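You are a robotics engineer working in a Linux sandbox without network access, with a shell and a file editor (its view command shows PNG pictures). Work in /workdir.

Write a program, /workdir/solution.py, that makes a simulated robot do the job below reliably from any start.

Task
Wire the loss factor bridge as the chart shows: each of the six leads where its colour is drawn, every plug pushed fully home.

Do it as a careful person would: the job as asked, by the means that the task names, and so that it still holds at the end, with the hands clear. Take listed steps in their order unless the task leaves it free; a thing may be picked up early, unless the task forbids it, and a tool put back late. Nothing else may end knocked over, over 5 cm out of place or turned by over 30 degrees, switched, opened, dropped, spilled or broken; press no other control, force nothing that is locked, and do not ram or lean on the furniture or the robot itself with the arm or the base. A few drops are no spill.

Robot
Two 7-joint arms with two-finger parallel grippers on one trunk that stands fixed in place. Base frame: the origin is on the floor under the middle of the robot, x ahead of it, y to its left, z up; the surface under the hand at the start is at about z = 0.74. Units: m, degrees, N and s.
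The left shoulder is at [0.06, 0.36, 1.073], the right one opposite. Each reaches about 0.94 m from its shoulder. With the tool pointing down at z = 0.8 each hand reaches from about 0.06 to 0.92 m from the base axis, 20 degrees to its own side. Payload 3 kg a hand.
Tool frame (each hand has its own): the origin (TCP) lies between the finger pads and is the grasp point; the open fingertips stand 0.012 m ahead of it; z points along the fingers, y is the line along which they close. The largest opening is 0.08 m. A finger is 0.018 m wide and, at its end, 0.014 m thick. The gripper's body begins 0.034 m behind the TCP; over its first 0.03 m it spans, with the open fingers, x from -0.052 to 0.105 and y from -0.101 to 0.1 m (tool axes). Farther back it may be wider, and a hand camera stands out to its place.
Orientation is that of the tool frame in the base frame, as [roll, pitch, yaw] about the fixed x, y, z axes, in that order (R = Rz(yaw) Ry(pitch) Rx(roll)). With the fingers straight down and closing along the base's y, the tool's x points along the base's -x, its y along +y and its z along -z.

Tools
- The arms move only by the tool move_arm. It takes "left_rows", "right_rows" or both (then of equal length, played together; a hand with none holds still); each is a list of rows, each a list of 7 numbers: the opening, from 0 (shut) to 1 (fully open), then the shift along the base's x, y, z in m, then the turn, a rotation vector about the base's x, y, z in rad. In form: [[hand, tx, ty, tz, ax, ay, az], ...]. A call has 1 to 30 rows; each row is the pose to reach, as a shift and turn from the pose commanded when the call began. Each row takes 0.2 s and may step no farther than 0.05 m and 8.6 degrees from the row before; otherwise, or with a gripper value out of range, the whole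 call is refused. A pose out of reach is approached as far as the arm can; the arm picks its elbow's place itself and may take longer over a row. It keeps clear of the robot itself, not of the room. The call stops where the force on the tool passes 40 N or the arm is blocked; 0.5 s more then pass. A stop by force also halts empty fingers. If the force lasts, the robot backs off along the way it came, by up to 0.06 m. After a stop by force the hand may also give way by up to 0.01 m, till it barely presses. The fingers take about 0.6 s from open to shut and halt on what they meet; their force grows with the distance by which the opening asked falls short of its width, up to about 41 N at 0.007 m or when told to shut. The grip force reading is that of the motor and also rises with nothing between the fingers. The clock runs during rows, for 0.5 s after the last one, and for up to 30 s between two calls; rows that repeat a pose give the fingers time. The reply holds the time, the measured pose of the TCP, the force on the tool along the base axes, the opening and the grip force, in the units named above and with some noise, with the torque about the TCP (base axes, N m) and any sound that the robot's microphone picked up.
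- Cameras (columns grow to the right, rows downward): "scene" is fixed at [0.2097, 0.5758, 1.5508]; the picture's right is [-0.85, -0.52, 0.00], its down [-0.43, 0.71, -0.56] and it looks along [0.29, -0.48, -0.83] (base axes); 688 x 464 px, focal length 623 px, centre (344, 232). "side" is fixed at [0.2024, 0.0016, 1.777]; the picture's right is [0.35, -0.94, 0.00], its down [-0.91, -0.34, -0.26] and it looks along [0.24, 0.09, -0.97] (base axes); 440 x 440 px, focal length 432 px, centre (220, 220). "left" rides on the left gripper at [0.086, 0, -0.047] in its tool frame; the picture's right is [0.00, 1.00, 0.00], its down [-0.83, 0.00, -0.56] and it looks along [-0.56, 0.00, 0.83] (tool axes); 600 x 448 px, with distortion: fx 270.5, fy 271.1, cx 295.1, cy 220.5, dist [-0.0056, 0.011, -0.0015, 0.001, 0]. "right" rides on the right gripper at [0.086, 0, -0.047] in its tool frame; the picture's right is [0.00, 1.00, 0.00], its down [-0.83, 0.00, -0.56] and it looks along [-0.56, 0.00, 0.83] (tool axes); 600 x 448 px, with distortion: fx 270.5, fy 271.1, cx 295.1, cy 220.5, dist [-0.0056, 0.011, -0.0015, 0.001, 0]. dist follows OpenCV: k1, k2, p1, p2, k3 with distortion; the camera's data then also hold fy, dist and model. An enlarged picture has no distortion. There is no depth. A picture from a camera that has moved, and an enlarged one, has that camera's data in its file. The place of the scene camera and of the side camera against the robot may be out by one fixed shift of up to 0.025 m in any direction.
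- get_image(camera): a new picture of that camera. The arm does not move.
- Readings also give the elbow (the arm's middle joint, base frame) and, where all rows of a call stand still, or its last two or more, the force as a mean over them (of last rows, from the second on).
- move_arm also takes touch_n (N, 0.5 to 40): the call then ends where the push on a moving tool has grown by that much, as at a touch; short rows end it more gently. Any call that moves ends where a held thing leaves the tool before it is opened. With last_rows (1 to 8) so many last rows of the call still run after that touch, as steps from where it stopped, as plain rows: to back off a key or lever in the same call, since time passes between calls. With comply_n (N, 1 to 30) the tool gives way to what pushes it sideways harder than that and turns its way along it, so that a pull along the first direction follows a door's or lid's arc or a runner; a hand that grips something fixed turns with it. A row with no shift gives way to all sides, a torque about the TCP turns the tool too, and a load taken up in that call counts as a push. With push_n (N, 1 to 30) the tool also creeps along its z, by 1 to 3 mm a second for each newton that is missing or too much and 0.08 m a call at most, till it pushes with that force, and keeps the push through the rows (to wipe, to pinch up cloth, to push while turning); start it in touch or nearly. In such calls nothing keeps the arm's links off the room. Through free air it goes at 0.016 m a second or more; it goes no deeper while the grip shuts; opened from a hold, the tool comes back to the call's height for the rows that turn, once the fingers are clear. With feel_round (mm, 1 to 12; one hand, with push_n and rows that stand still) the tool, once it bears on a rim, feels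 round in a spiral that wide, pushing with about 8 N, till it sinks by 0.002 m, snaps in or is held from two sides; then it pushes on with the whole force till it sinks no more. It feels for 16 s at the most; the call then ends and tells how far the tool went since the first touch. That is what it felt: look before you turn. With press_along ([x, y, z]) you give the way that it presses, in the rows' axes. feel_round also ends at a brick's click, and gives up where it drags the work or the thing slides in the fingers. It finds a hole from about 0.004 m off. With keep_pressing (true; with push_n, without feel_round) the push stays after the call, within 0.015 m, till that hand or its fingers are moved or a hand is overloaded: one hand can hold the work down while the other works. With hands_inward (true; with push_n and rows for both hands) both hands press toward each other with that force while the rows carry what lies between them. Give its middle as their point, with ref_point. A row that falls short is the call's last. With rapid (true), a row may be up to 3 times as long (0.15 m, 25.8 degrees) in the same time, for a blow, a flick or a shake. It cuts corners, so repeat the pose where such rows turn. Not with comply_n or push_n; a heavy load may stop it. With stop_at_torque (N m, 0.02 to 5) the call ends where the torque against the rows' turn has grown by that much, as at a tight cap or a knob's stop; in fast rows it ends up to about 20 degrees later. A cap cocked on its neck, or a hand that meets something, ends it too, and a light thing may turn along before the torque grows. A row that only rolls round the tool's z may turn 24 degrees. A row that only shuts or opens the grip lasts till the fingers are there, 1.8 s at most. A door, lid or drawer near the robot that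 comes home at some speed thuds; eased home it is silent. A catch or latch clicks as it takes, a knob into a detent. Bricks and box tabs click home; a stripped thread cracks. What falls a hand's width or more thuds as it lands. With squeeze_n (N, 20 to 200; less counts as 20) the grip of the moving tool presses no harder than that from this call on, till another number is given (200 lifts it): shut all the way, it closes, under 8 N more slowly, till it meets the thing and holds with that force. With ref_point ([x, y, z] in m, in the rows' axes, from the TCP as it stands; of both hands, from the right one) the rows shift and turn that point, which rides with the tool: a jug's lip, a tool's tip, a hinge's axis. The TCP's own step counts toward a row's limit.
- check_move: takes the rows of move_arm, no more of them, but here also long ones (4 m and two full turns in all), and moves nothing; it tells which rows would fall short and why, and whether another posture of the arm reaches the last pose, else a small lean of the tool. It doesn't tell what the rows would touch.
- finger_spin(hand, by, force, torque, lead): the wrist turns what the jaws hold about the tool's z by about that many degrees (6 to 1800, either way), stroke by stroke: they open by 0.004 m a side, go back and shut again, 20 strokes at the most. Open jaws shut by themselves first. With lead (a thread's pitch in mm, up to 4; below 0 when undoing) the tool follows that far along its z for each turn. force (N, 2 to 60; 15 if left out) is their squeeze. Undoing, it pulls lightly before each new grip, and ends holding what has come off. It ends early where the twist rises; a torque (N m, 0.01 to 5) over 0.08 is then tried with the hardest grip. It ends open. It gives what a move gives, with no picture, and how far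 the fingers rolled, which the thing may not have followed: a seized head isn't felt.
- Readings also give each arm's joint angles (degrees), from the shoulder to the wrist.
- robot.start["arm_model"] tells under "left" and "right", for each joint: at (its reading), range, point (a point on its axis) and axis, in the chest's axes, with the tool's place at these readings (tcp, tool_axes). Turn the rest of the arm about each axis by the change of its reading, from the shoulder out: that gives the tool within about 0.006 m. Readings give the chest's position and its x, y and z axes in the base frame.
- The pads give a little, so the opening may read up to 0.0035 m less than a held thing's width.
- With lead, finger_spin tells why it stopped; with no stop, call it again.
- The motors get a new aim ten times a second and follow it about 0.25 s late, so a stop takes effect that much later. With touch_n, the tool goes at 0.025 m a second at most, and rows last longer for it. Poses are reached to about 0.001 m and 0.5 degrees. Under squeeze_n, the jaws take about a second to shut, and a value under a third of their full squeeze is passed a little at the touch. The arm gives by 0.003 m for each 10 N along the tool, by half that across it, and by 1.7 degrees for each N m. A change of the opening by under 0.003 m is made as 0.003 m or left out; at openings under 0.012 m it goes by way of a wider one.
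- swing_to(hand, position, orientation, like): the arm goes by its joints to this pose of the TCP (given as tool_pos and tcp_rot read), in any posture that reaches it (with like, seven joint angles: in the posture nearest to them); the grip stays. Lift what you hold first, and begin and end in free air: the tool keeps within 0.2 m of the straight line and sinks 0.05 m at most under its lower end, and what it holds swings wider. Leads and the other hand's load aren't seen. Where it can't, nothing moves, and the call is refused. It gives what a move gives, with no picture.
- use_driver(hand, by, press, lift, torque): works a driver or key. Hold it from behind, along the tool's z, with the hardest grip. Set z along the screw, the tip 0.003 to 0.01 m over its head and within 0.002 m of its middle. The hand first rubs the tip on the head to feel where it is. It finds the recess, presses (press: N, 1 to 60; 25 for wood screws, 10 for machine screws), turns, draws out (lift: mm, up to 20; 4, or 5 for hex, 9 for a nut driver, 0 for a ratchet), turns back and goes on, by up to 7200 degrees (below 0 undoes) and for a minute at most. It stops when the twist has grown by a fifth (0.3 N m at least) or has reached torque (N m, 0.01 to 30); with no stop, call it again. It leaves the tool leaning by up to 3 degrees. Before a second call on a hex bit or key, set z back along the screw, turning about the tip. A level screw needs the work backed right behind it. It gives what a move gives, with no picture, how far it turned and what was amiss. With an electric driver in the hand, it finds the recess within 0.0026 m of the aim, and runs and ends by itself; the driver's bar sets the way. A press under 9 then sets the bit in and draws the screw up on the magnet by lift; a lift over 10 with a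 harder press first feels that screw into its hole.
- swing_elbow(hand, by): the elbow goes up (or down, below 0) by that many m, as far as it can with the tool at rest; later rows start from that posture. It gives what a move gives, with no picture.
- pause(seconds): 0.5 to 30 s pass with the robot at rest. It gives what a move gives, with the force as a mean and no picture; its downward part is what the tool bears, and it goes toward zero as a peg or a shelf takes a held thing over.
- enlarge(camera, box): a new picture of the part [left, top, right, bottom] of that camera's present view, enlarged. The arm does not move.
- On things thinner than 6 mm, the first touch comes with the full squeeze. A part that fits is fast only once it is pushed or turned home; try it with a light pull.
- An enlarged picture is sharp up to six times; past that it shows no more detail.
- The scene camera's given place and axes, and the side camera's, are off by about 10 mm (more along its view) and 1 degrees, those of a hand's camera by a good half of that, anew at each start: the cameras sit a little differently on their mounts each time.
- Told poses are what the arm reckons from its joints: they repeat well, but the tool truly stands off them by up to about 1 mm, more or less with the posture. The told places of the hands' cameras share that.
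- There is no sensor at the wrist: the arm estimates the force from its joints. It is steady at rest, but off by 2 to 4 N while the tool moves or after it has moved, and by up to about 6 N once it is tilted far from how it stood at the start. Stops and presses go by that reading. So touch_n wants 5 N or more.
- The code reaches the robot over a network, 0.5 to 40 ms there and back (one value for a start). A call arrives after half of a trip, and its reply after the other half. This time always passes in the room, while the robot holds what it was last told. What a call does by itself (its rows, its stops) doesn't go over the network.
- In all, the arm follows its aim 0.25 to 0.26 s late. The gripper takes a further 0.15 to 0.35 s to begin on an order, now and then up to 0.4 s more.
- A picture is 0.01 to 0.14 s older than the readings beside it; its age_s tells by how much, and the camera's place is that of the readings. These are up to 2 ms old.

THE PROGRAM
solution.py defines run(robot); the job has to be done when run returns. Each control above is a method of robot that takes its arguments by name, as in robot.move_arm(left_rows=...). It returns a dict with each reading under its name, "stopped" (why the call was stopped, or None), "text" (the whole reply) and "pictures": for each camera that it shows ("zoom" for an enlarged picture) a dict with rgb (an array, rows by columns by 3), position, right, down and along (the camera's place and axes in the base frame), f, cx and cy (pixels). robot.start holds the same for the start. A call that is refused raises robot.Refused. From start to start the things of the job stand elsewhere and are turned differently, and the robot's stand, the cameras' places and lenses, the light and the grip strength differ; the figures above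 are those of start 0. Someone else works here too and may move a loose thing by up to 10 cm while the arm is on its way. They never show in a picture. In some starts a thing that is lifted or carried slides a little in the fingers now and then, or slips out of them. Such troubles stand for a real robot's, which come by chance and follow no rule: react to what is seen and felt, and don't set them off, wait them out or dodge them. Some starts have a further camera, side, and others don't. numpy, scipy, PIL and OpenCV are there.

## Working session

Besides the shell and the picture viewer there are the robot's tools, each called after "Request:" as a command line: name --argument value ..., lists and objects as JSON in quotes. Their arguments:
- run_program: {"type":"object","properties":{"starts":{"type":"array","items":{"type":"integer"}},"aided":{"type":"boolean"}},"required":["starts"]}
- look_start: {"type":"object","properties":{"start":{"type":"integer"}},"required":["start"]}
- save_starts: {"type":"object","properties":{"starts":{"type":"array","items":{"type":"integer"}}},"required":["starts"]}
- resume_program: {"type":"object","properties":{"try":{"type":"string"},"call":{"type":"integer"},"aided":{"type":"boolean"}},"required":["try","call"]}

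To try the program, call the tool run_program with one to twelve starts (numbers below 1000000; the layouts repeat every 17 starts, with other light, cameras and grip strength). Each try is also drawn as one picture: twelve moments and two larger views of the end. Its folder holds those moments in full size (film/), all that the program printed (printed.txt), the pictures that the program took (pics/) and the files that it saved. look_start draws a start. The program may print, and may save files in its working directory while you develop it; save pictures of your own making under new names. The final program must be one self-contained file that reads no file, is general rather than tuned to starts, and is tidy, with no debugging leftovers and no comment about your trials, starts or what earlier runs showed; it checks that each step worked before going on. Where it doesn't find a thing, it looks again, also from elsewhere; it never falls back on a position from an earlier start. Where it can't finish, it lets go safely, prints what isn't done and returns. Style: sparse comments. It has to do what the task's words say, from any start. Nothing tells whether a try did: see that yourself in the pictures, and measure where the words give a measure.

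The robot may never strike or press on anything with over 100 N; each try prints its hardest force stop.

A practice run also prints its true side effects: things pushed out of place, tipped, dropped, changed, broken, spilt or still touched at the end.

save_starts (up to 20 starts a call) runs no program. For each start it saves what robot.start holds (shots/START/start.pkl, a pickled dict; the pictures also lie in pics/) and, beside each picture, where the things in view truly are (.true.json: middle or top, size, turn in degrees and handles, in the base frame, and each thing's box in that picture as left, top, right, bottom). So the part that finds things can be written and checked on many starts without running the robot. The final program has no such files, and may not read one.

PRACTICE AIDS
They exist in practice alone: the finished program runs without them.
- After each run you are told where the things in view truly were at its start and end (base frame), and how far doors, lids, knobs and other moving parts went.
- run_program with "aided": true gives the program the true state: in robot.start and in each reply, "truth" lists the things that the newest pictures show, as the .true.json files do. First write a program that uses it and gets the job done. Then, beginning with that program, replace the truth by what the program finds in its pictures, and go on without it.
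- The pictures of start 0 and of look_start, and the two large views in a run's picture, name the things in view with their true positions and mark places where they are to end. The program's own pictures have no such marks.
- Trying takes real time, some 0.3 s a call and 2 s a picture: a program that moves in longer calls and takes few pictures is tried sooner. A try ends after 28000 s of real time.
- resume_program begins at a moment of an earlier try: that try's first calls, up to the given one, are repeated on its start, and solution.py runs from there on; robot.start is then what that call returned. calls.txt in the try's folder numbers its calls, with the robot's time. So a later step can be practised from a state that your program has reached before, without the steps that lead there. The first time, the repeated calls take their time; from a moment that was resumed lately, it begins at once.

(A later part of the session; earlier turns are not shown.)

```bash
cd /workdir && cat src/30_plugs.py src/40_table.py
```

```text
def lathe(profile, sides):
    """Corners of a prism-like body along x, from (x, half width across flats) in mm; it lies on a flat."""
    turn = (np.arange(sides) + 0.5) * 2 * np.pi / sides
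    rim = np.stack([np.cos(turn), np.sin(turn)], 1) / np.cos(np.pi / sides)
    return np.array([[x, *(half * corner)] for x, half in profile for corner in rim]) / 1000


def block(xs, ys, zs):
    return np.array(list(itertools.product(xs, ys, zs)), float)


PLUG_RADIUS, PIN_TIP, PIN_LENGTH, PLUG_TAIL = 0.00785, 0.030, 0.014, -0.029
PLUG_BODY = lathe([(16, 6.75), (14.7, 7.85), (-14.8, 7.85), (-20, 5.5)], 8)
PLUG_PIN = lathe([(16, 1.92), (27.5, 1.92), (29, 1.55), (30, 0.7)], 16)
PLUG_SLEEVE = lathe([(-20, 4.3), (-29, 3.0)], 16)


class Plug:
    """A plug: its colour, its middle, the direction of its pin and how surely it was seen."""

    def __init__(self, colour, middle, axis, score=1.5):
        self.colour, self.middle, self.axis, self.score = colour, np.array(middle, float), unit(axis), score
        self.yaw = yaw_of(self.axis)
        self.pitch = float(np.degrees(np.arcsin(self.axis[2])))
        self.across = heading(self.yaw + 90)

    def along(self, distance):
        return self.middle + distance * self.axis

    def distance(self, other):
        return float(np.linalg.norm((self.middle - other.middle)[:2]))

    def world(self, points):
        return self.middle + points @ np.stack([self.axis, self.across, np.cross(self.axis, self.across)])

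    def moved(self, change):
        shift = change[0] * self.axis + change[1] * self.across + change[2] * UP
        pitch = np.radians(self.pitch) + change[4]
        axis = np.cos(pitch) * heading(self.yaw + np.degrees(change[3])) + np.sin(pitch) * UP
        return Plug(self.colour, self.middle + shift, axis)


def colour_layers(rgb, usable):
    """For each lead colour how surely each pixel shows it, from 0 to 1; gold pins count as yellow."""
    rgb = rgb.astype(np.float32)
    grey = np.median(rgb[usable], 0)
    rgb = rgb * (grey.mean() / np.maximum(grey, 1)).astype(np.float32)
    hue = cv2.cvtColor(rgb / 255, cv2.COLOR_RGB2HSV)[..., 0]
    low, high = rgb.min(2), rgb.max(2)
    vivid = np.clip(((high - low) / np.maximum(high, 0.6 * grey.mean()) - 0.2) / 0.2, 0, 1)
    bands = {"red": (hue > 330) | (hue < 18), "yellow": (hue >= 18) & (hue < 75),
             "green": (hue >= 90) & (hue < 180), "blue": (hue >= 190) & (hue < 260)}
    return {colour: vivid * band for colour, band in bands.items()}, rgb


def shadow_of(view, bodies, shape):
    """The pixels that convex bodies cover."""
    mask = np.zeros(shape[:2], np.uint8)
    for corners in bodies:
        corners = corners[view.depth(corners) > 0.005]
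        if len(corners) > 2:
            cv2.fillConvexPoly(mask, cv2.convexHull(np.clip(view.project(corners), -9e3, 9e3).astype(np.int32)), 1)
    return mask


def outline(view, plug, hidden):
    """Points of the plug's outline in its own frame, with their outward directions in the picture."""
    parts = (PLUG_BODY, PLUG_PIN, PLUG_SLEEVE)
    flat = [view.project(plug.world(part)).astype(np.float32) for part in parts]
    hulls = [cv2.convexHull(uv, returnPoints=False)[:, 0] for uv in flat]
    scale = view.focal[0] / view.depth(plug.middle)
    points, normals, pins = [], [], []
    for n, (part, uv, hull) in enumerate(zip(parts, flat, hulls)):
        others = [flat[m][hulls[m]] for m in range(3) if m != n and (n != 1 or m != 0)]
        ends = list(zip(hull, np.roll(hull, -1)))
        lengths = np.cumsum([0] + [np.linalg.norm(uv[b] - uv[a]) for a, b in ends])
        for at in np.arange(0, lengths[-1], 0.0005 * scale):
            k = np.searchsorted(lengths, at, "right") - 1
            (a, b), share = ends[k], (at - lengths[k]) / (lengths[k + 1] - lengths[k])
            point, pixel = part[a] + share * (part[b] - part[a]), uv[a] + share * (uv[b] - uv[a])
            normal = unit([uv[b][1] - uv[a][1], uv[a][0] - uv[b][0]])
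            col, line = np.round(pixel + 0.0005 * scale * normal).astype(int)
            if (not (3 < col < hidden.shape[1] - 4 and 3 < line < hidden.shape[0] - 4) or hidden[line, col]
                    or (n == 1 and point[0] < 0.019) or (n == 2 and point[0] < PLUG_TAIL + 0.001)
                    or any(cv2.pointPolygonTest(o, tuple(map(float, pixel)), True) > -0.0004 * scale for o in others)):
                continue
            points.append(point)
            normals.append(normal)
            pins.append(n == 1)
    return np.array(points), np.array(normals), np.array(pins)


def edge_images(view, colour):
    """Two pictures that fall off sharply at the rim of the plug's body and of its pin."""
    rgb = cv2.GaussianBlur(view.rgb.astype(np.float32), (0, 0), 0.7)
    r, g, b = np.moveaxis(rgb / np.maximum(np.median(rgb.mean(2)), 30), 2, 0)
    gold = (r + g) / 2 - b - np.abs(r - 1.25 * g) / 2
    body = {"red": r - g, "green": g - r, "blue": b - r, "yellow": gold, "black": -(r + g + b) / 3}[colour]
    return body, gold


def edges_near(images, pixels, normals, pins, reach):
    """The offset in pixels of the sharpest outward fall along each normal, and its strength."""
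    ticks = np.arange(-reach - 1.5, reach + 1.6, 0.25)
    lines = (pixels[:, None] + ticks[None, :, None] * normals[:, None]).astype(np.float32)
    body, pin = (cv2.remap(image, lines[..., 0], lines[..., 1], cv2.INTER_CUBIC, borderMode=cv2.BORDER_REPLICATE)
                 for image in images)
    profile = np.where(pins[:, None], pin, body)
    fall = ndimage.gaussian_filter1d(profile[:, :-8] - profile[:, 8:], 1.5, axis=1)
    ticks = ticks[4:-4]
    best = np.clip((fall * (1 - 0.4 * np.abs(ticks) / (reach + 1))).argmax(1), 1, len(ticks) - 2)
    before, peak, after = (fall[np.arange(len(best)), best + k] for k in (-1, 0, 1))
    nudge = np.clip(0.5 * (before - after) / np.minimum(before - 2 * peak + after, -1e-6), -2, 2)
    return ticks[best] + 0.25 * nudge, peak


def fit_plug(view, guess, spread, covers=(), reaches=(0.003, 0.0015, 0.0007, 0.0004)):
    """Fits the plug's outline to a close view. Gives the plug and the shares of body and pin rim that agree.

    spread is how far the guess may be off: along, across and up in m, in yaw and pitch in radians.
    """
    images, hidden = edge_images(view, guess.colour), shadow_of(view, covers, view.rgb.shape)
    scale = view.focal[0] / view.depth(guess.middle)
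    change, spread = np.zeros(5), np.array(spread)
    for reach in np.repeat(reaches, 2):
        plug = guess.moved(change)
        points, normals, pins = outline(view, plug, hidden)
        if len(points) < 20:
            return guess, 0.0, 0.0
        pixels = view.project(plug.world(points))
        offsets, strengths = edges_near(images, pixels, normals, pins, max(reach * scale, 2.0))
        found = pixels + offsets[:, None] * normals
        weights = np.clip((strengths - 0.02) / 0.08, 0, 1)
        noise = max(reach / 4, 0.4 / scale)

        def misses(x):
            return ((view.project(guess.moved(x).world(points)) - found) * normals).sum(1) / scale

        def residuals(x):
            scaled = misses(x) / noise
            return np.r_[0.5 * weights * np.sign(scaled) * np.sqrt(np.log1p(scaled ** 2)), x / spread]

        change = least_squares(residuals, change, x_scale=spread, max_nfev=12).x
    agree = (np.abs(misses(change)) < max(0.00025, 0.8 / scale)) & (weights > 0.3)
    return guess.moved(change), float(agree[~pins].mean()), float(agree[pins].mean()) if pins.any() else 0.0


COLOURS = ("red", "green", "blue", "yellow", "black")
UNSEEN, BARE = -2, -1
CELL = 0.001
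LYING_Z = TABLE_Z + PLUG_RADIUS
TABLE_AHEAD, TABLE_LEFT = (-0.35, 0.13), (-0.51, 0.495)
WINDOW = 128
SURE = 1.12
PLUG_PLAN = block(np.arange(-0.022, 0.027, 0.004), (-0.009, -0.003, 0.003, 0.009), (0,))


def plug_stencils():
    """For 72 directions the spectra of a plug's body, of the strip round it and of its pin, in table cells."""
    ticks = np.fft.fftfreq(WINDOW, 1 / WINDOW)
    ahead, left = np.meshgrid(ticks, ticks, indexing="ij")
    stencils = []
    for turn in np.radians(np.arange(0, 360, 5)):
        s = ahead * np.cos(turn) + left * np.sin(turn)
        t = np.abs(left * np.cos(turn) - ahead * np.sin(turn))
        body = (s < 15) & (s > -19) & (t < np.minimum(7.2, 15 + 0.55 * s))
        rim = ((s < 15) & (s > -19) & (t > 9.5) & (t < 12.5)) | ((s > 19) & (s < 28) & (t > 4) & (t < 9))
        rim |= (s < -24) & (s > -31) & (t > 6) & (t < 10)
        pin, beyond = (s > 19) & (s < 29) & (t < 1.7), (s > 32.5) & (s < 39) & (t < 2.5)
        sleeve = (s < -20) & (s > -35) & (t < 2.5)
        body, rim, pin, beyond, sleeve = (m / m.sum() for m in (body, rim, pin, beyond, sleeve))
        stencils.append((body, 0.25 * sleeve - 0.7 * rim, 0.4 * pin - 0.25 * beyond))
    return np.fft.rfft2(np.array(stencils))


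def darkness(rgb, grey):
    """How much darker than the table round it each cell is, from 0 to 1."""
    bright = rgb.mean(2)
    nearest = ndimage.distance_transform_edt(~grey[::4, ::4], return_distances=False, return_indices=True)
    ground = ndimage.percentile_filter(bright[::4, ::4][tuple(nearest)], 65, size=(9, 13))
    ground = cv2.resize(cv2.GaussianBlur(ground, (0, 0), 1), bright.shape[::-1])
    return np.clip((0.8 - bright / np.maximum(ground, 1)) / 0.22, 0, 1)


class Table:
    """A map from above of what lies on the table in front of the instruments, and the loose plugs on it."""

    def __init__(self, row):
        self.row = row
        ahead = np.arange(TABLE_AHEAD[1], TABLE_AHEAD[0], -CELL)
        left = np.arange(TABLE_LEFT[1], TABLE_LEFT[0], -CELL)
        self.grid = (row.place(0, 0, LYING_Z) + ahead[:, None, None] * row.inward
                     + left[None, :, None] * row.leftward)
        self.kind = np.full(self.grid.shape[:2], UNSEEN, np.int8)
        self.go_stale()
        self.plugs = []
        self.stencils = plug_stencils()

    def cell(self, points):
        ahead, left = self.row.local(points)
        lines, cols = np.round((TABLE_AHEAD[1] - ahead) / CELL), np.round((TABLE_LEFT[1] - left) / CELL)
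        return (np.clip(lines, 0, self.kind.shape[0] - 1).astype(int),
                np.clip(cols, 0, self.kind.shape[1] - 1).astype(int))

    def kinds(self, points):
        return self.kind[self.cell(points)]

    def go_stale(self):
        self.fresh, self.searches = np.zeros(self.kind.shape, bool), 0

    def is_fresh(self, points):
        return self.fresh[self.cell(points)]

    def update(self, view, covers):
        """Takes in a view; covers are convex bodies that hide the table. Gives the plugs that it shows."""
        height = view.position[2] - LYING_Z
        aside = np.linalg.norm(self.grid[..., :2] - view.position[:2], axis=2)
        lines, cols = np.nonzero(aside < 0.8 * height)
        if len(lines) < 400:
            return []
        part = np.s_[lines.min():lines.max() + 1, cols.min():cols.max() + 1]
        grid = self.grid[part]
        in_frame = view.sees(grid) & (aside[part] < 0.8 * height)
        seen = in_frame & (view.sample(grid, shadow_of(view, covers, view.rgb.shape)) == 0)
        if seen.sum() < 400:
            return []
        rgb = view.sample(grid, cv2.GaussianBlur(view.rgb, (0, 0), 0.35 * max(CELL * view.focal[0] / height, 1)))
        layers, rgb = colour_layers(rgb, seen)
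        vivid = sum(layers.values())
        layers["black"] = darkness(rgb, seen & (vivid < 0.2)) * (1 - cv2.dilate(vivid, disc(1)))
        stack = np.stack([layers[colour] * seen for colour in COLOURS]).astype(np.float32)
        self.kind[part][seen] = np.where(stack.max(0) > 0.5, stack.argmax(0), BARE)[seen]
        shown = np.zeros(self.kind.shape, bool)
        shown[part] = seen
        self.fresh |= shown

        def share_shown(plug):
            return shown[self.cell(plug.world(PLUG_PLAN))].mean()

        kept = [plug for plug in self.plugs if share_shown(plug) < 0.95]
        found = [plug for plug in self.find_plugs(stack, seen, grid) if share_shown(plug) >= 0.95
                 or (share_shown(plug) > 0.8 and all(plug.distance(old) > 0.014 or old.score < plug.score for old in kept))]
        self.plugs = found + [old for old in kept if all(old.distance(new) > 0.014 for new in found)]
        self.debug = (rgb, stack, seen, part)  # DBG
        return found

    def find_plugs(self, stack, seen, grid):
        pad, reach = WINDOW // 2, 12
        stack = np.pad(stack, ((0, 0), (pad, pad), (pad, pad)))
        unseen = np.pad(~seen, pad, constant_values=True)
        candidates = []
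        for n, colour in enumerate(COLOURS):
            own = stack[n]
            filled = cv2.morphologyEx(own, cv2.MORPH_CLOSE, disc(3 if colour == "black" else 1))
            doubtful = np.maximum(stack[[m for m in range(4) if m != n]].sum(0), unseen)
            layers = np.stack([np.maximum(filled, 0.5 * doubtful), own, stack[3]])
            thick = cv2.blur(filled, (13, 13))
            peaks = (thick > 0.55) & (thick >= cv2.dilate(thick, disc(9)))
            taken = np.zeros(own.shape, np.uint8)
            for line, col in np.argwhere(peaks[pad:-pad, pad:-pad]):
                if taken[line, col]:
                    continue
                cv2.circle(taken, (int(col), int(line)), 7, 1, -1)
                spectra = np.fft.rfft2(layers[:, line:line + WINDOW, col:col + WINDOW])
                scores = np.fft.irfft2(np.einsum("tkij,kij->tij", self.stencils, spectra))
                scores = scores[:, pad - reach:pad + reach + 1, pad - reach:pad + reach + 1]
                turn, down, right = np.unravel_index(scores.argmax(), scores.shape)
                middle = grid[line, col] - CELL * ((down - reach) * self.row.inward + (right - reach) * self.row.leftward)
                candidates.append(Plug(colour, middle, heading(self.row.yaw + 5 * turn), scores.max()))
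        plugs = []
        for plug in sorted(candidates, key=lambda candidate: -candidate.score):
            if plug.score > 0.9 and all(plug.distance(other) > 0.014 for other in plugs):
                plugs.append(plug)
        self.candidates = candidates  # DBG
        return plugs
```

```bash
cd /workdir && cat src/45_cables.py src/50_grips.py src/60_hand.py
```

```text
CABLE_LENGTH = 0.45
SHARES = np.linspace(0, 1, 45)[:, None]
BLEND = np.array([1, 5, 10, 10, 5, 1]) * SHARES ** np.arange(6) * (1 - SHARES) ** np.arange(5, -1, -1)


def cable_between(first, second):
    """The likely course, seen from above, of a lead's cable between its two plugs."""
    a, b = first.along(PLUG_TAIL)[:2], second.along(PLUG_TAIL)[:2]
    back_a, back_b = -first.axis[:2], -second.axis[:2]
    back = (back_a + back_b) / 2
    wide = unit(b - a) * max(0.03 - 0.12 * np.linalg.norm(b - a), 0)
    curves = np.array([BLEND @ [a, a + 0.3 * depth * back_a, 0.75 * a + 0.25 * b + depth * back - wide,
                                0.25 * a + 0.75 * b + depth * back + wide, b + 0.3 * depth * back_b, b]
                       for depth in np.arange(0.02, 0.36, 0.01)])
    return curves[np.abs(np.linalg.norm(np.diff(curves, axis=1), axis=2).sum(1) - CABLE_LENGTH).argmin()]


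def chance_of_cover(cable, plug):
    """How likely a cable that is foreseen along this course will lie over or close beside the plug."""
    run = np.r_[0, np.linalg.norm(np.diff(cable, axis=0), axis=1).cumsum()]
    doubt = 0.012 + 0.12 * np.minimum(run, run[-1] - run)
    body = np.array([plug.along(s)[:2] for s in (-0.02, -0.005, 0.01)])
    distance = np.linalg.norm(cable[:, None] - body, axis=2).min(1)
    return float((np.minimum(0.02 / doubt, 1) * np.exp(-(np.maximum(distance - 0.013, 0) / doubt) ** 2)).max())


def encloses(cable, plug):
    return cv2.pointPolygonTest(cable.astype(np.float32), tuple(map(float, plug.middle[:2])), False) > 0


def home_plug(row, socket):
    return Plug(WIRING[LEAD_OF[socket]], row.sockets[socket] - 0.016 * row.inward, row.inward)


def span(first, second):
    return float(np.linalg.norm(first.along(PLUG_TAIL) - second.along(PLUG_TAIL)))


def on_its_side(row, socket, plug, other_socket, other):
    """How far a plug lies to that side of another on which its socket is; below zero they have changed sides."""
    return (row.local(plug.middle)[1] - row.local(other.middle)[1]) * np.sign(other_socket - socket)


class Forecast:
    """Foresees which loose plugs the cables will come to lie on, and the order that spares them best."""

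    def __init__(self, row, ends, filled, leads, moved=None):
        self.row, self.ends, self.filled, self.leads, self.moved = row, ends, frozenset(filled), leads, moved
        for name in ("cable", "cover", "strain", "best"):
            setattr(self, name, functools.cache(getattr(self, name)))

    def end(self, socket, is_home):
        return home_plug(self.row, socket) if is_home else self.ends[socket]

    def cable(self, lead, done):
        return cable_between(*(self.end(socket, socket in done) for socket in lead))

    def cover(self, socket, lead, done):
        as_it_lies = done == self.filled.intersection(lead) and self.moved not in lead
        grip = Grip(self.ends[socket], 0, GRIP_TILT, 0, -0.006, 0.0022)
        if done and self.row.local(grip.position)[0] > -0.1 and not hand_is_clear(self.row, done, grip.position, grip.angles, grip.gap):
            return max(0.5, chance_of_cover(self.cable(lead, done), self.ends[socket]))
        return chance_of_cover(self.cable(lead, done), self.ends[socket]) * (0.3 if as_it_lies else 1.0)

    def risk(self, socket, leads, done):
        return sum(self.cover(socket, lead, done.intersection(lead)) for lead in leads if socket not in lead)

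    def strain(self, socket, mate_is_home):
        """A cost for twisting the lead or dragging its other plug along."""
        home, mate = home_plug(self.row, socket), self.end(MATE[socket], mate_is_home)
        margin = on_its_side(self.row, socket, home, MATE[socket], mate)
        return 0.6 * (margin < 0) + 0.4 * (margin < 0.035) + 1.0 * (span(home, mate) > CABLE_LENGTH + 0.01)

    def best(self, done):
        """The least cost of bringing the other plugs home, and that order with each plug's risk of being covered."""
        plans, loose = [], set(itertools.chain(*self.leads)) - done
        for socket in loose:
            cost, order = self.best(done | {socket})
            risk = self.risk(socket, self.leads, done)
            cost += 0.2 * sum(self.risk(other, [LEAD_OF[socket]], done | {socket}) for other in loose)
            cost += risk + self.strain(socket, MATE[socket] in done) - 0.0005 * socket * len(done)
            plans.append((cost, [(socket, risk), *order]))
        return min(plans, default=(0.0, []))

    def in_the_way(self, socket):
        """Whether any lead will at some time lie round or near this socket's plug."""
        states = [(lead, self.filled.union(done).intersection(lead))
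                  for lead in self.leads for done in (lead[:1], lead[1:], lead)]
        return any(self.cover(socket, lead, done) > 0.1 or encloses(self.cable(lead, done), self.ends[socket])
                   for lead, done in states)


GRIP_TILT = 35
FINGER = np.array([[x, y, z] for z, thick, half in ((0.0125, 0.0145, 0.0095), (-0.036, 0.027, 0.012))
                   for x in (-half, half) for y in (0, thick)])
PALM = block((-0.03, 0.03), (-0.102, 0.102), (-0.036, -0.10))
HAND = np.vstack([block(np.linspace(-0.03, 0.03, 9), np.linspace(-0.102, 0.102, 19), (-0.036, -0.055, -0.075, -0.10)),
                  block((-0.053,), (-0.017, 0, 0.017), (-0.044, -0.06, -0.08)),
                  block((0.073, 0.097), (-0.023, 0, 0.023), (-0.05,)), block((0.117,), (-0.023, 0, 0.023), (-0.07,)),
                  block((-0.06, 0.06), (-0.06, 0.06), (-0.14, -0.2, -0.26))])


def fingers(gap):
    return [(FINGER + [0, gap / 2, 0]) * [1, side, 1] for side in (1, -1)]


def hand_covers(arm):
    return [arm.at() + part @ arm.axes().T for part in (*fingers(arm.read("finger_gap")), PALM)]


def instruments(row):
    return np.array([row.place(*corner) for corner in block((0, 0.11), (-0.325, 0.325), (TABLE_Z, 0.87))])


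def hand_is_clear(row, filled, position, angles, gap):
    """Whether the hand keeps off the instruments, the chart and the plugs that are home."""
    points = position + np.vstack([HAND, *fingers(gap)]) @ attitude(angles).T
    ahead, left = row.local(points)
    height = points[:, 2] - TABLE_Z
    top = np.select([ahead > 0.11, ahead > 0.03, ahead > -0.001], [1.0, 0.133, 0.084], -1.0)
    if ((np.abs(left) < 0.33) & (height < top)).any():
        return False
    low = left[height < np.select([ahead > -0.042, ahead > -0.07], [0.052, 0.044], -1.0)]
    return not (np.abs(low[:, None] - SOCKET_SPOTS[list(filled)]) < 0.012).any()


def shoulder_of(arm):
    return np.add(arm.robot.start["chest position"], arm.robot.start["arm_model"][arm.name]["point"][0])


def stretch(arm, position, angles):
    """The distance from the shoulder to the wrist, which shows how far the arm has to reach."""
    return np.linalg.norm(position - 0.207 * attitude(angles)[:, 2] - shoulder_of(arm)) - 0.088


def in_reach(arm, position, angles):
    """Whether the arm, with its elbow out, can hold the tool like this."""
    bearing = yaw_of(position - shoulder_of(arm))
    return (0.17 < stretch(arm, position, angles) < 0.69 and position[1] * arm.side > -0.3
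            and -65 < (angles[0] - bearing) * arm.side < 270)


class Grip:
    """A way to take a lying plug: from behind (flip 0) or from its pin's side (flip 180), offset along it."""

    def __init__(self, plug, flip, tilt, skew, offset, clearance):
        self.plug, self.flip, self.tilt, self.skew, self.offset = plug, flip, tilt, skew, offset
        self.clearance = clearance
        self.angles = np.array([wrap(plug.yaw + flip + skew), tilt, 0.0])
        self.gap = 0.025 + 0.0005 * abs(skew)
        self.position = plug.along(offset)
        tips = 0.012 * np.cos(np.radians(tilt)) + 0.009 * np.sin(np.radians(tilt))
        self.position[2] = max(self.position[2], LYING_Z - 0.0007) - PLUG_RADIUS + clearance + tips
        self.cost = (3 * bool(flip) + (GRIP_TILT - tilt) / 20 + abs(skew) / 10 + 60 * abs(offset + 0.006)
                     + 0.1 * (clearance > 0.003))

    def hover(self):
        return self.position - 0.04 * heading(self.angles[0]) + 0.06 * UP

    def held(self):
        """The plug as it will sit in the tool frame once the jaws have squared it."""
        axis = heading(self.angles[0] - self.flip) * np.cos(np.radians(self.plug.pitch)) + self.plug.axis[2] * UP
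        middle = self.plug.along(self.offset) - self.offset * axis
        return (middle - self.position) @ attitude(self.angles), axis @ attitude(self.angles)

    def clutter(self, table):
        """A cost for what lies where the fingers come down, or across the plug between them."""
        forward, across = heading(self.angles[0]), heading(self.angles[0] + 90)
        spread = np.arange(0.0105 + 0.00025 * abs(self.skew), self.gap / 2 + 0.0165, 0.002)
        patch = block(np.arange(-0.011, 0.0151, 0.002), np.r_[spread, -spread], (0,))
        points = self.position + patch[:, :1] * forward + patch[:, 1:2] * across
        kinds = table.kinds(points)
        cables = np.mean(np.where(kinds == COLOURS.index("black"), 0.4, kinds >= 0))
        plugs = 0.0
        for other in table.plugs:
            if 0.012 < other.distance(self.plug) < 0.08 and other.score > 1.0:
                s, t = (points - other.middle) @ other.axis, np.abs((points - other.middle) @ other.across)
                plugs += np.mean((s > -0.03) & (s < 0.031) & (t < np.where(np.abs(s + 0.002) < 0.019, 0.009, 0.004)))
        return (cables * (12 if self.clearance < 0.003 else 3) + 60 * plugs + 3 * (plugs > 0)
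                + 12 * covered(table, self.plug, self.offset - 0.012, self.offset + 0.012))


def covered(table, plug, start, end):
    """The share of a stretch of the plug's body over which another lead lies."""
    steps = np.arange(max(start, -0.019), min(end, 0.0145), 0.001)
    kinds = table.kinds(plug.world(block(steps, (-0.003, 0, 0.003), (PLUG_RADIUS / 2,))))
    return float(np.mean((kinds >= 0) & (kinds != COLOURS.index(plug.colour)))) if len(steps) else 0.0


def best_grip(table, filled, plug, flip, tilt, for_socket):
    """The cheapest grip of this kind with the hand clear of the instruments, or None."""
    offsets = (-0.006, -0.011, -0.002, 0.0005) + (() if for_socket else (0.006, 0.011))
    grips = [Grip(plug, flip, tilt, skew, offset, clearance) for skew in (0, 7, -7, 14, -14, 21, -21, 28, -28)
             for offset in offsets for clearance in (0.0022, 0.0045)]
    for grip in grips:
        grip.cost += grip.clutter(table)
    for grip in sorted(grips, key=lambda grip: grip.cost):
        if hand_is_clear(table.row, filled, grip.position, grip.angles, grip.gap):
            return grip
    return None


TUG_N = 12


class Hand(Arm):
    """An arm with the skills to take a plug, carry it, lay it down and push it into a socket."""

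    def __init__(self, robot, name):
        super().__init__(robot, name)
        self.colour = self.held = self.taken = None

    def confirm(self, reached):
        if self.held and self.read("finger_gap") < 0.010:
            self.held = None
            raise Trouble(f"the {self.colour} plug slipped out of the {self.name} hand")
        if not reached:
            raise Trouble(f"the {self.name} arm did not get through: {self.reply['stopped'] or 'out of reach'}")

    def move(self, waypoints, **options):
        self.confirm(self.follow(waypoints, **options))

    def carry(self, waypoints):
        """Moves slowly, and stops where a cable holds the hand back."""
        self.confirm(self.travel(waypoints, step=0.03, touch_n=TUG_N))

    def held_plug(self):
        return Plug(self.colour, self.at() + self.axes() @ self.held[0], self.axes() @ self.held[1])

    def take(self, grip):
        """From above the plug: comes down round it and shuts."""
        self.move([(grip.position + 0.022 * UP, grip.angles)], gap=grip.gap, step=0.025)
        if not self.go(grip.position, grip.angles, step=0.005, touch_n=8):
            if np.linalg.norm(self.at() - grip.position) > 0.003:
                raise Trouble(f"the fingers could not come down round the {grip.plug.colour} plug")
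            self.go(self.position + 0.002 * UP)
        self.go(gap=0.0, rest=2)
        dbg("   gap", self.read("finger_gap"), self.read("grasp_force"), self.at() - grip.position, self.read("elbow"))  # DBG
        if not 0.0125 < self.read("finger_gap") < 0.0175:
            self.go(gap=grip.gap, rest=2)
            raise Trouble(f"the {grip.plug.colour} plug was not gripped well")
        self.colour, self.held, self.taken = grip.plug.colour, grip.held(), grip.plug

    def release(self):
        self.held = None
        self.go(gap=0.026, rest=2)
        self.carry([(self.position + 0.025 * UP, None), (self.position + 0.06 * UP - 0.015 * heading(self.angles[0]), None)])

    def lay_down(self):
        """Lowers the held plug till it or a fingertip is on the table, and gives it as it lies."""
        plug = self.held_plug()
        lowest = min(plug.world(PLUG_BODY)[:, 2].min(), (self.at() + FINGER @ self.axes().T)[:, 2].min() - 0.001)
        target = self.position - (lowest - TABLE_Z - 0.0015) * UP
        self.follow([(target + 0.015 * UP, None)], step=0.02)
        self.go(target, step=0.005, touch_n=7)
        return Plug(plug.colour, np.r_[plug.middle[:2], LYING_Z], heading(plug.yaw))

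    def measure_held(self):
        """Looks at how the plug sits between the fingers."""
        guess = self.held_plug()
        view = self.close_up([guess.along(-0.005), guess.along(PIN_TIP)], 0.011)
        fits = []
        for shift in (0, 0.004, -0.004, 0.008, -0.008, 0.012, -0.012):
            start = guess.moved([shift, 0, 0, 0, 0])
            fits.append(fit_plug(view, start, (0.004, 0.001, 0.003, 0.02, 0.08), hand_covers(self)))
            if min(fits[-1][1:]) > 0.85:
                break
        plug, body, pin = max(fits, key=lambda fit: fit[1] + fit[2])
        d = plug.middle - guess.middle  # DBG
        dbg("   held: along %.1f across %.1f up %.1f yaw %.1f pitch %.1f agree %.2f %.2f" % (d @ guess.axis * 1000, d @ guess.across * 1000, d[2] * 1000, plug.yaw - guess.yaw, plug.pitch, body, pin))  # DBG
        if body < 0.45 or pin < 0.45:
            raise Trouble(f"the {self.colour} plug does not sit well in the fingers")
        self.held = (plug.middle - self.at()) @ self.axes(), plug.axis @ self.axes()

    def front_of(self, socket):
        """Two poses from which the hand, with a plug in it, sees the socket's hole."""
        angles = (self.row.yaw, GRIP_TILT, 0)
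        return [(self.row.place(-0.125, SOCKET_SPOTS[socket] + 0.045 * self.side, CARRY_Z), angles),
                (self.row.place(-0.100, SOCKET_SPOTS[socket], CARRY_Z - 0.022), angles)]

    def find_hole(self, socket):
        """Sights the socket's hole from both poses in front of it and gives its place."""
        guess, sightings = self.row.sockets[socket], []
        for pose in self.front_of(socket):
            self.move([pose], step=0.025, rest=2)
            view = self.close_up(guess, 0.02)
            pixel = find_ring(view, guess, self.row.inward, 0.005)
            if pixel is not None:
                sightings.append((view.position, unit(view.rays(pixel)[0])))
        matrix = np.eye(3) / 0.0012 ** 2
        vector = matrix @ guess
        for origin, ray in sightings:
            weight = (np.eye(3) - np.outer(ray, ray)) / 0.00012 ** 2
            matrix, vector = matrix + weight, vector + weight @ origin
        hole = np.linalg.solve(matrix, vector)
        dbg("   hole", len(sightings), ((hole - guess) * 1000).round(1))  # DBG
        return hole

    def pose_at(self, hole):
        """The pose that holds the plug level with its pin's tip at the hole."""
        plug = self.held_plug()
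        angles = self.angles + [wrap(self.row.yaw - plug.yaw), -np.clip(plug.pitch, -10, 10), 0]
        return hole - attitude(angles) @ (self.held[0] + PIN_TIP * self.held[1]), angles

    def push_home(self, face):
        """Pushes on in small steps till the plug snaps in; face is the TCP's place with the pin's tip at the hole."""
        inward = self.row.inward
        depth, push = (self.at() - face) @ inward, (self.rest_force - self.force()) @ inward
        for _ in range(16):
            self.go(self.position + (0.003 if push < 12 and depth < 0.009 else 0.0015) * inward, pressing=True, rest=0)
            depth, push = (self.at() - face) @ inward, (self.rest_force - self.force()) @ inward
            dbg("      push %.1f mm %.1f N" % (depth * 1000, push), ((self.at() - face) * 1000).round(1), self.force(), self.reply.get("heard"))  # DBG
            snapped = "snap" in self.reply["text"]
            if snapped or push > 32 or self.reply["stopped"] or (push > 14 and depth < 0.003):
                break
        self.go(self.position - max(push - 3, 0) * 0.0003 * inward)
        return snapped, depth

    def insert(self, socket, filled):
        """Finds the hole, aims the pin at it and pushes the plug home."""
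        inward = self.row.inward
        for lift in (0.0, 0.0, 0.0015, -0.0015):
            hole = self.find_hole(socket)
            self.measure_held()
            face, angles = self.pose_at(hole + lift * UP)
            if (abs(self.held_plug().pitch) > 13
                    or not hand_is_clear(self.row, filled, face + (PIN_LENGTH - 0.001) * inward, angles, 0.016)):
                raise Trouble(f"the {self.colour} plug has slid too far in the fingers")
            self.move([(face - 0.03 * inward, angles), (face - 0.006 * inward, angles)], step=0.012)
            self.move([(face - 0.003 * inward, angles)])
            self.rest_force = self.force()
            dbg("   pre", ((self.at() - face) * 1000).round(1), self.rest_force, self.read("elbow"))  # DBG
            self.go(face + 0.007 * inward, angles, step=0.002, touch_n=7)
            dbg("   stage1", ((self.at() - face) * 1000).round(1), self.force())  # DBG
            snapped, depth = self.push_home(face)
            if snapped or depth > PIN_LENGTH - 0.001:
                self.release()
                return
            self.go(self.position - (max(depth, 0) + 0.015) * inward, step=0.004)
        raise Trouble(f"the {self.colour} plug did not go into socket {socket + 1}")

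    def push_again(self, plug, socket):
        """Takes hold of a plug that is not quite home and pushes it in; True if it went all the way."""
        grip = Grip(plug, 0, GRIP_TILT, 0, -0.006, 0.0022)
        self.take(grip)
        self.rest_force = self.force()
        snapped, depth = self.push_home(self.at() + self.row.sockets[socket] - plug.along(PIN_TIP))
        self.release()
        return snapped or depth > PIN_LENGTH - 0.002

    def seated(self, socket):
        """Looks down on the socket. Gives the plug in it and how far that stands out, or None if there is none."""
        home = home_plug(self.row, socket)
        self.confirm(self.travel([(self.row.place(-0.045, SOCKET_SPOTS[socket], 0.855), (self.row.yaw, GRIP_TILT, 0))], rest=2))
        view, covers = self.close_up(home.along(-0.008), 0.03), [instruments(self.row), *hand_covers(self)]
        fits = [fit_plug(view, home.moved([-back, 0, 0, 0, 0]), (0.003, 0.0005, 0.0003, 0.02, 0.01), covers)
                for back in (0, 0.005, 0.010)]
        plug, body, _ = max(fits, key=lambda fit: fit[1])
        dbg("   seated", socket, ((plug.middle - home.middle) * 1000).round(1), "agree %.2f" % body)  # DBG
        return (plug, (home.middle - plug.middle) @ self.row.inward) if body > 0.5 else None
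```

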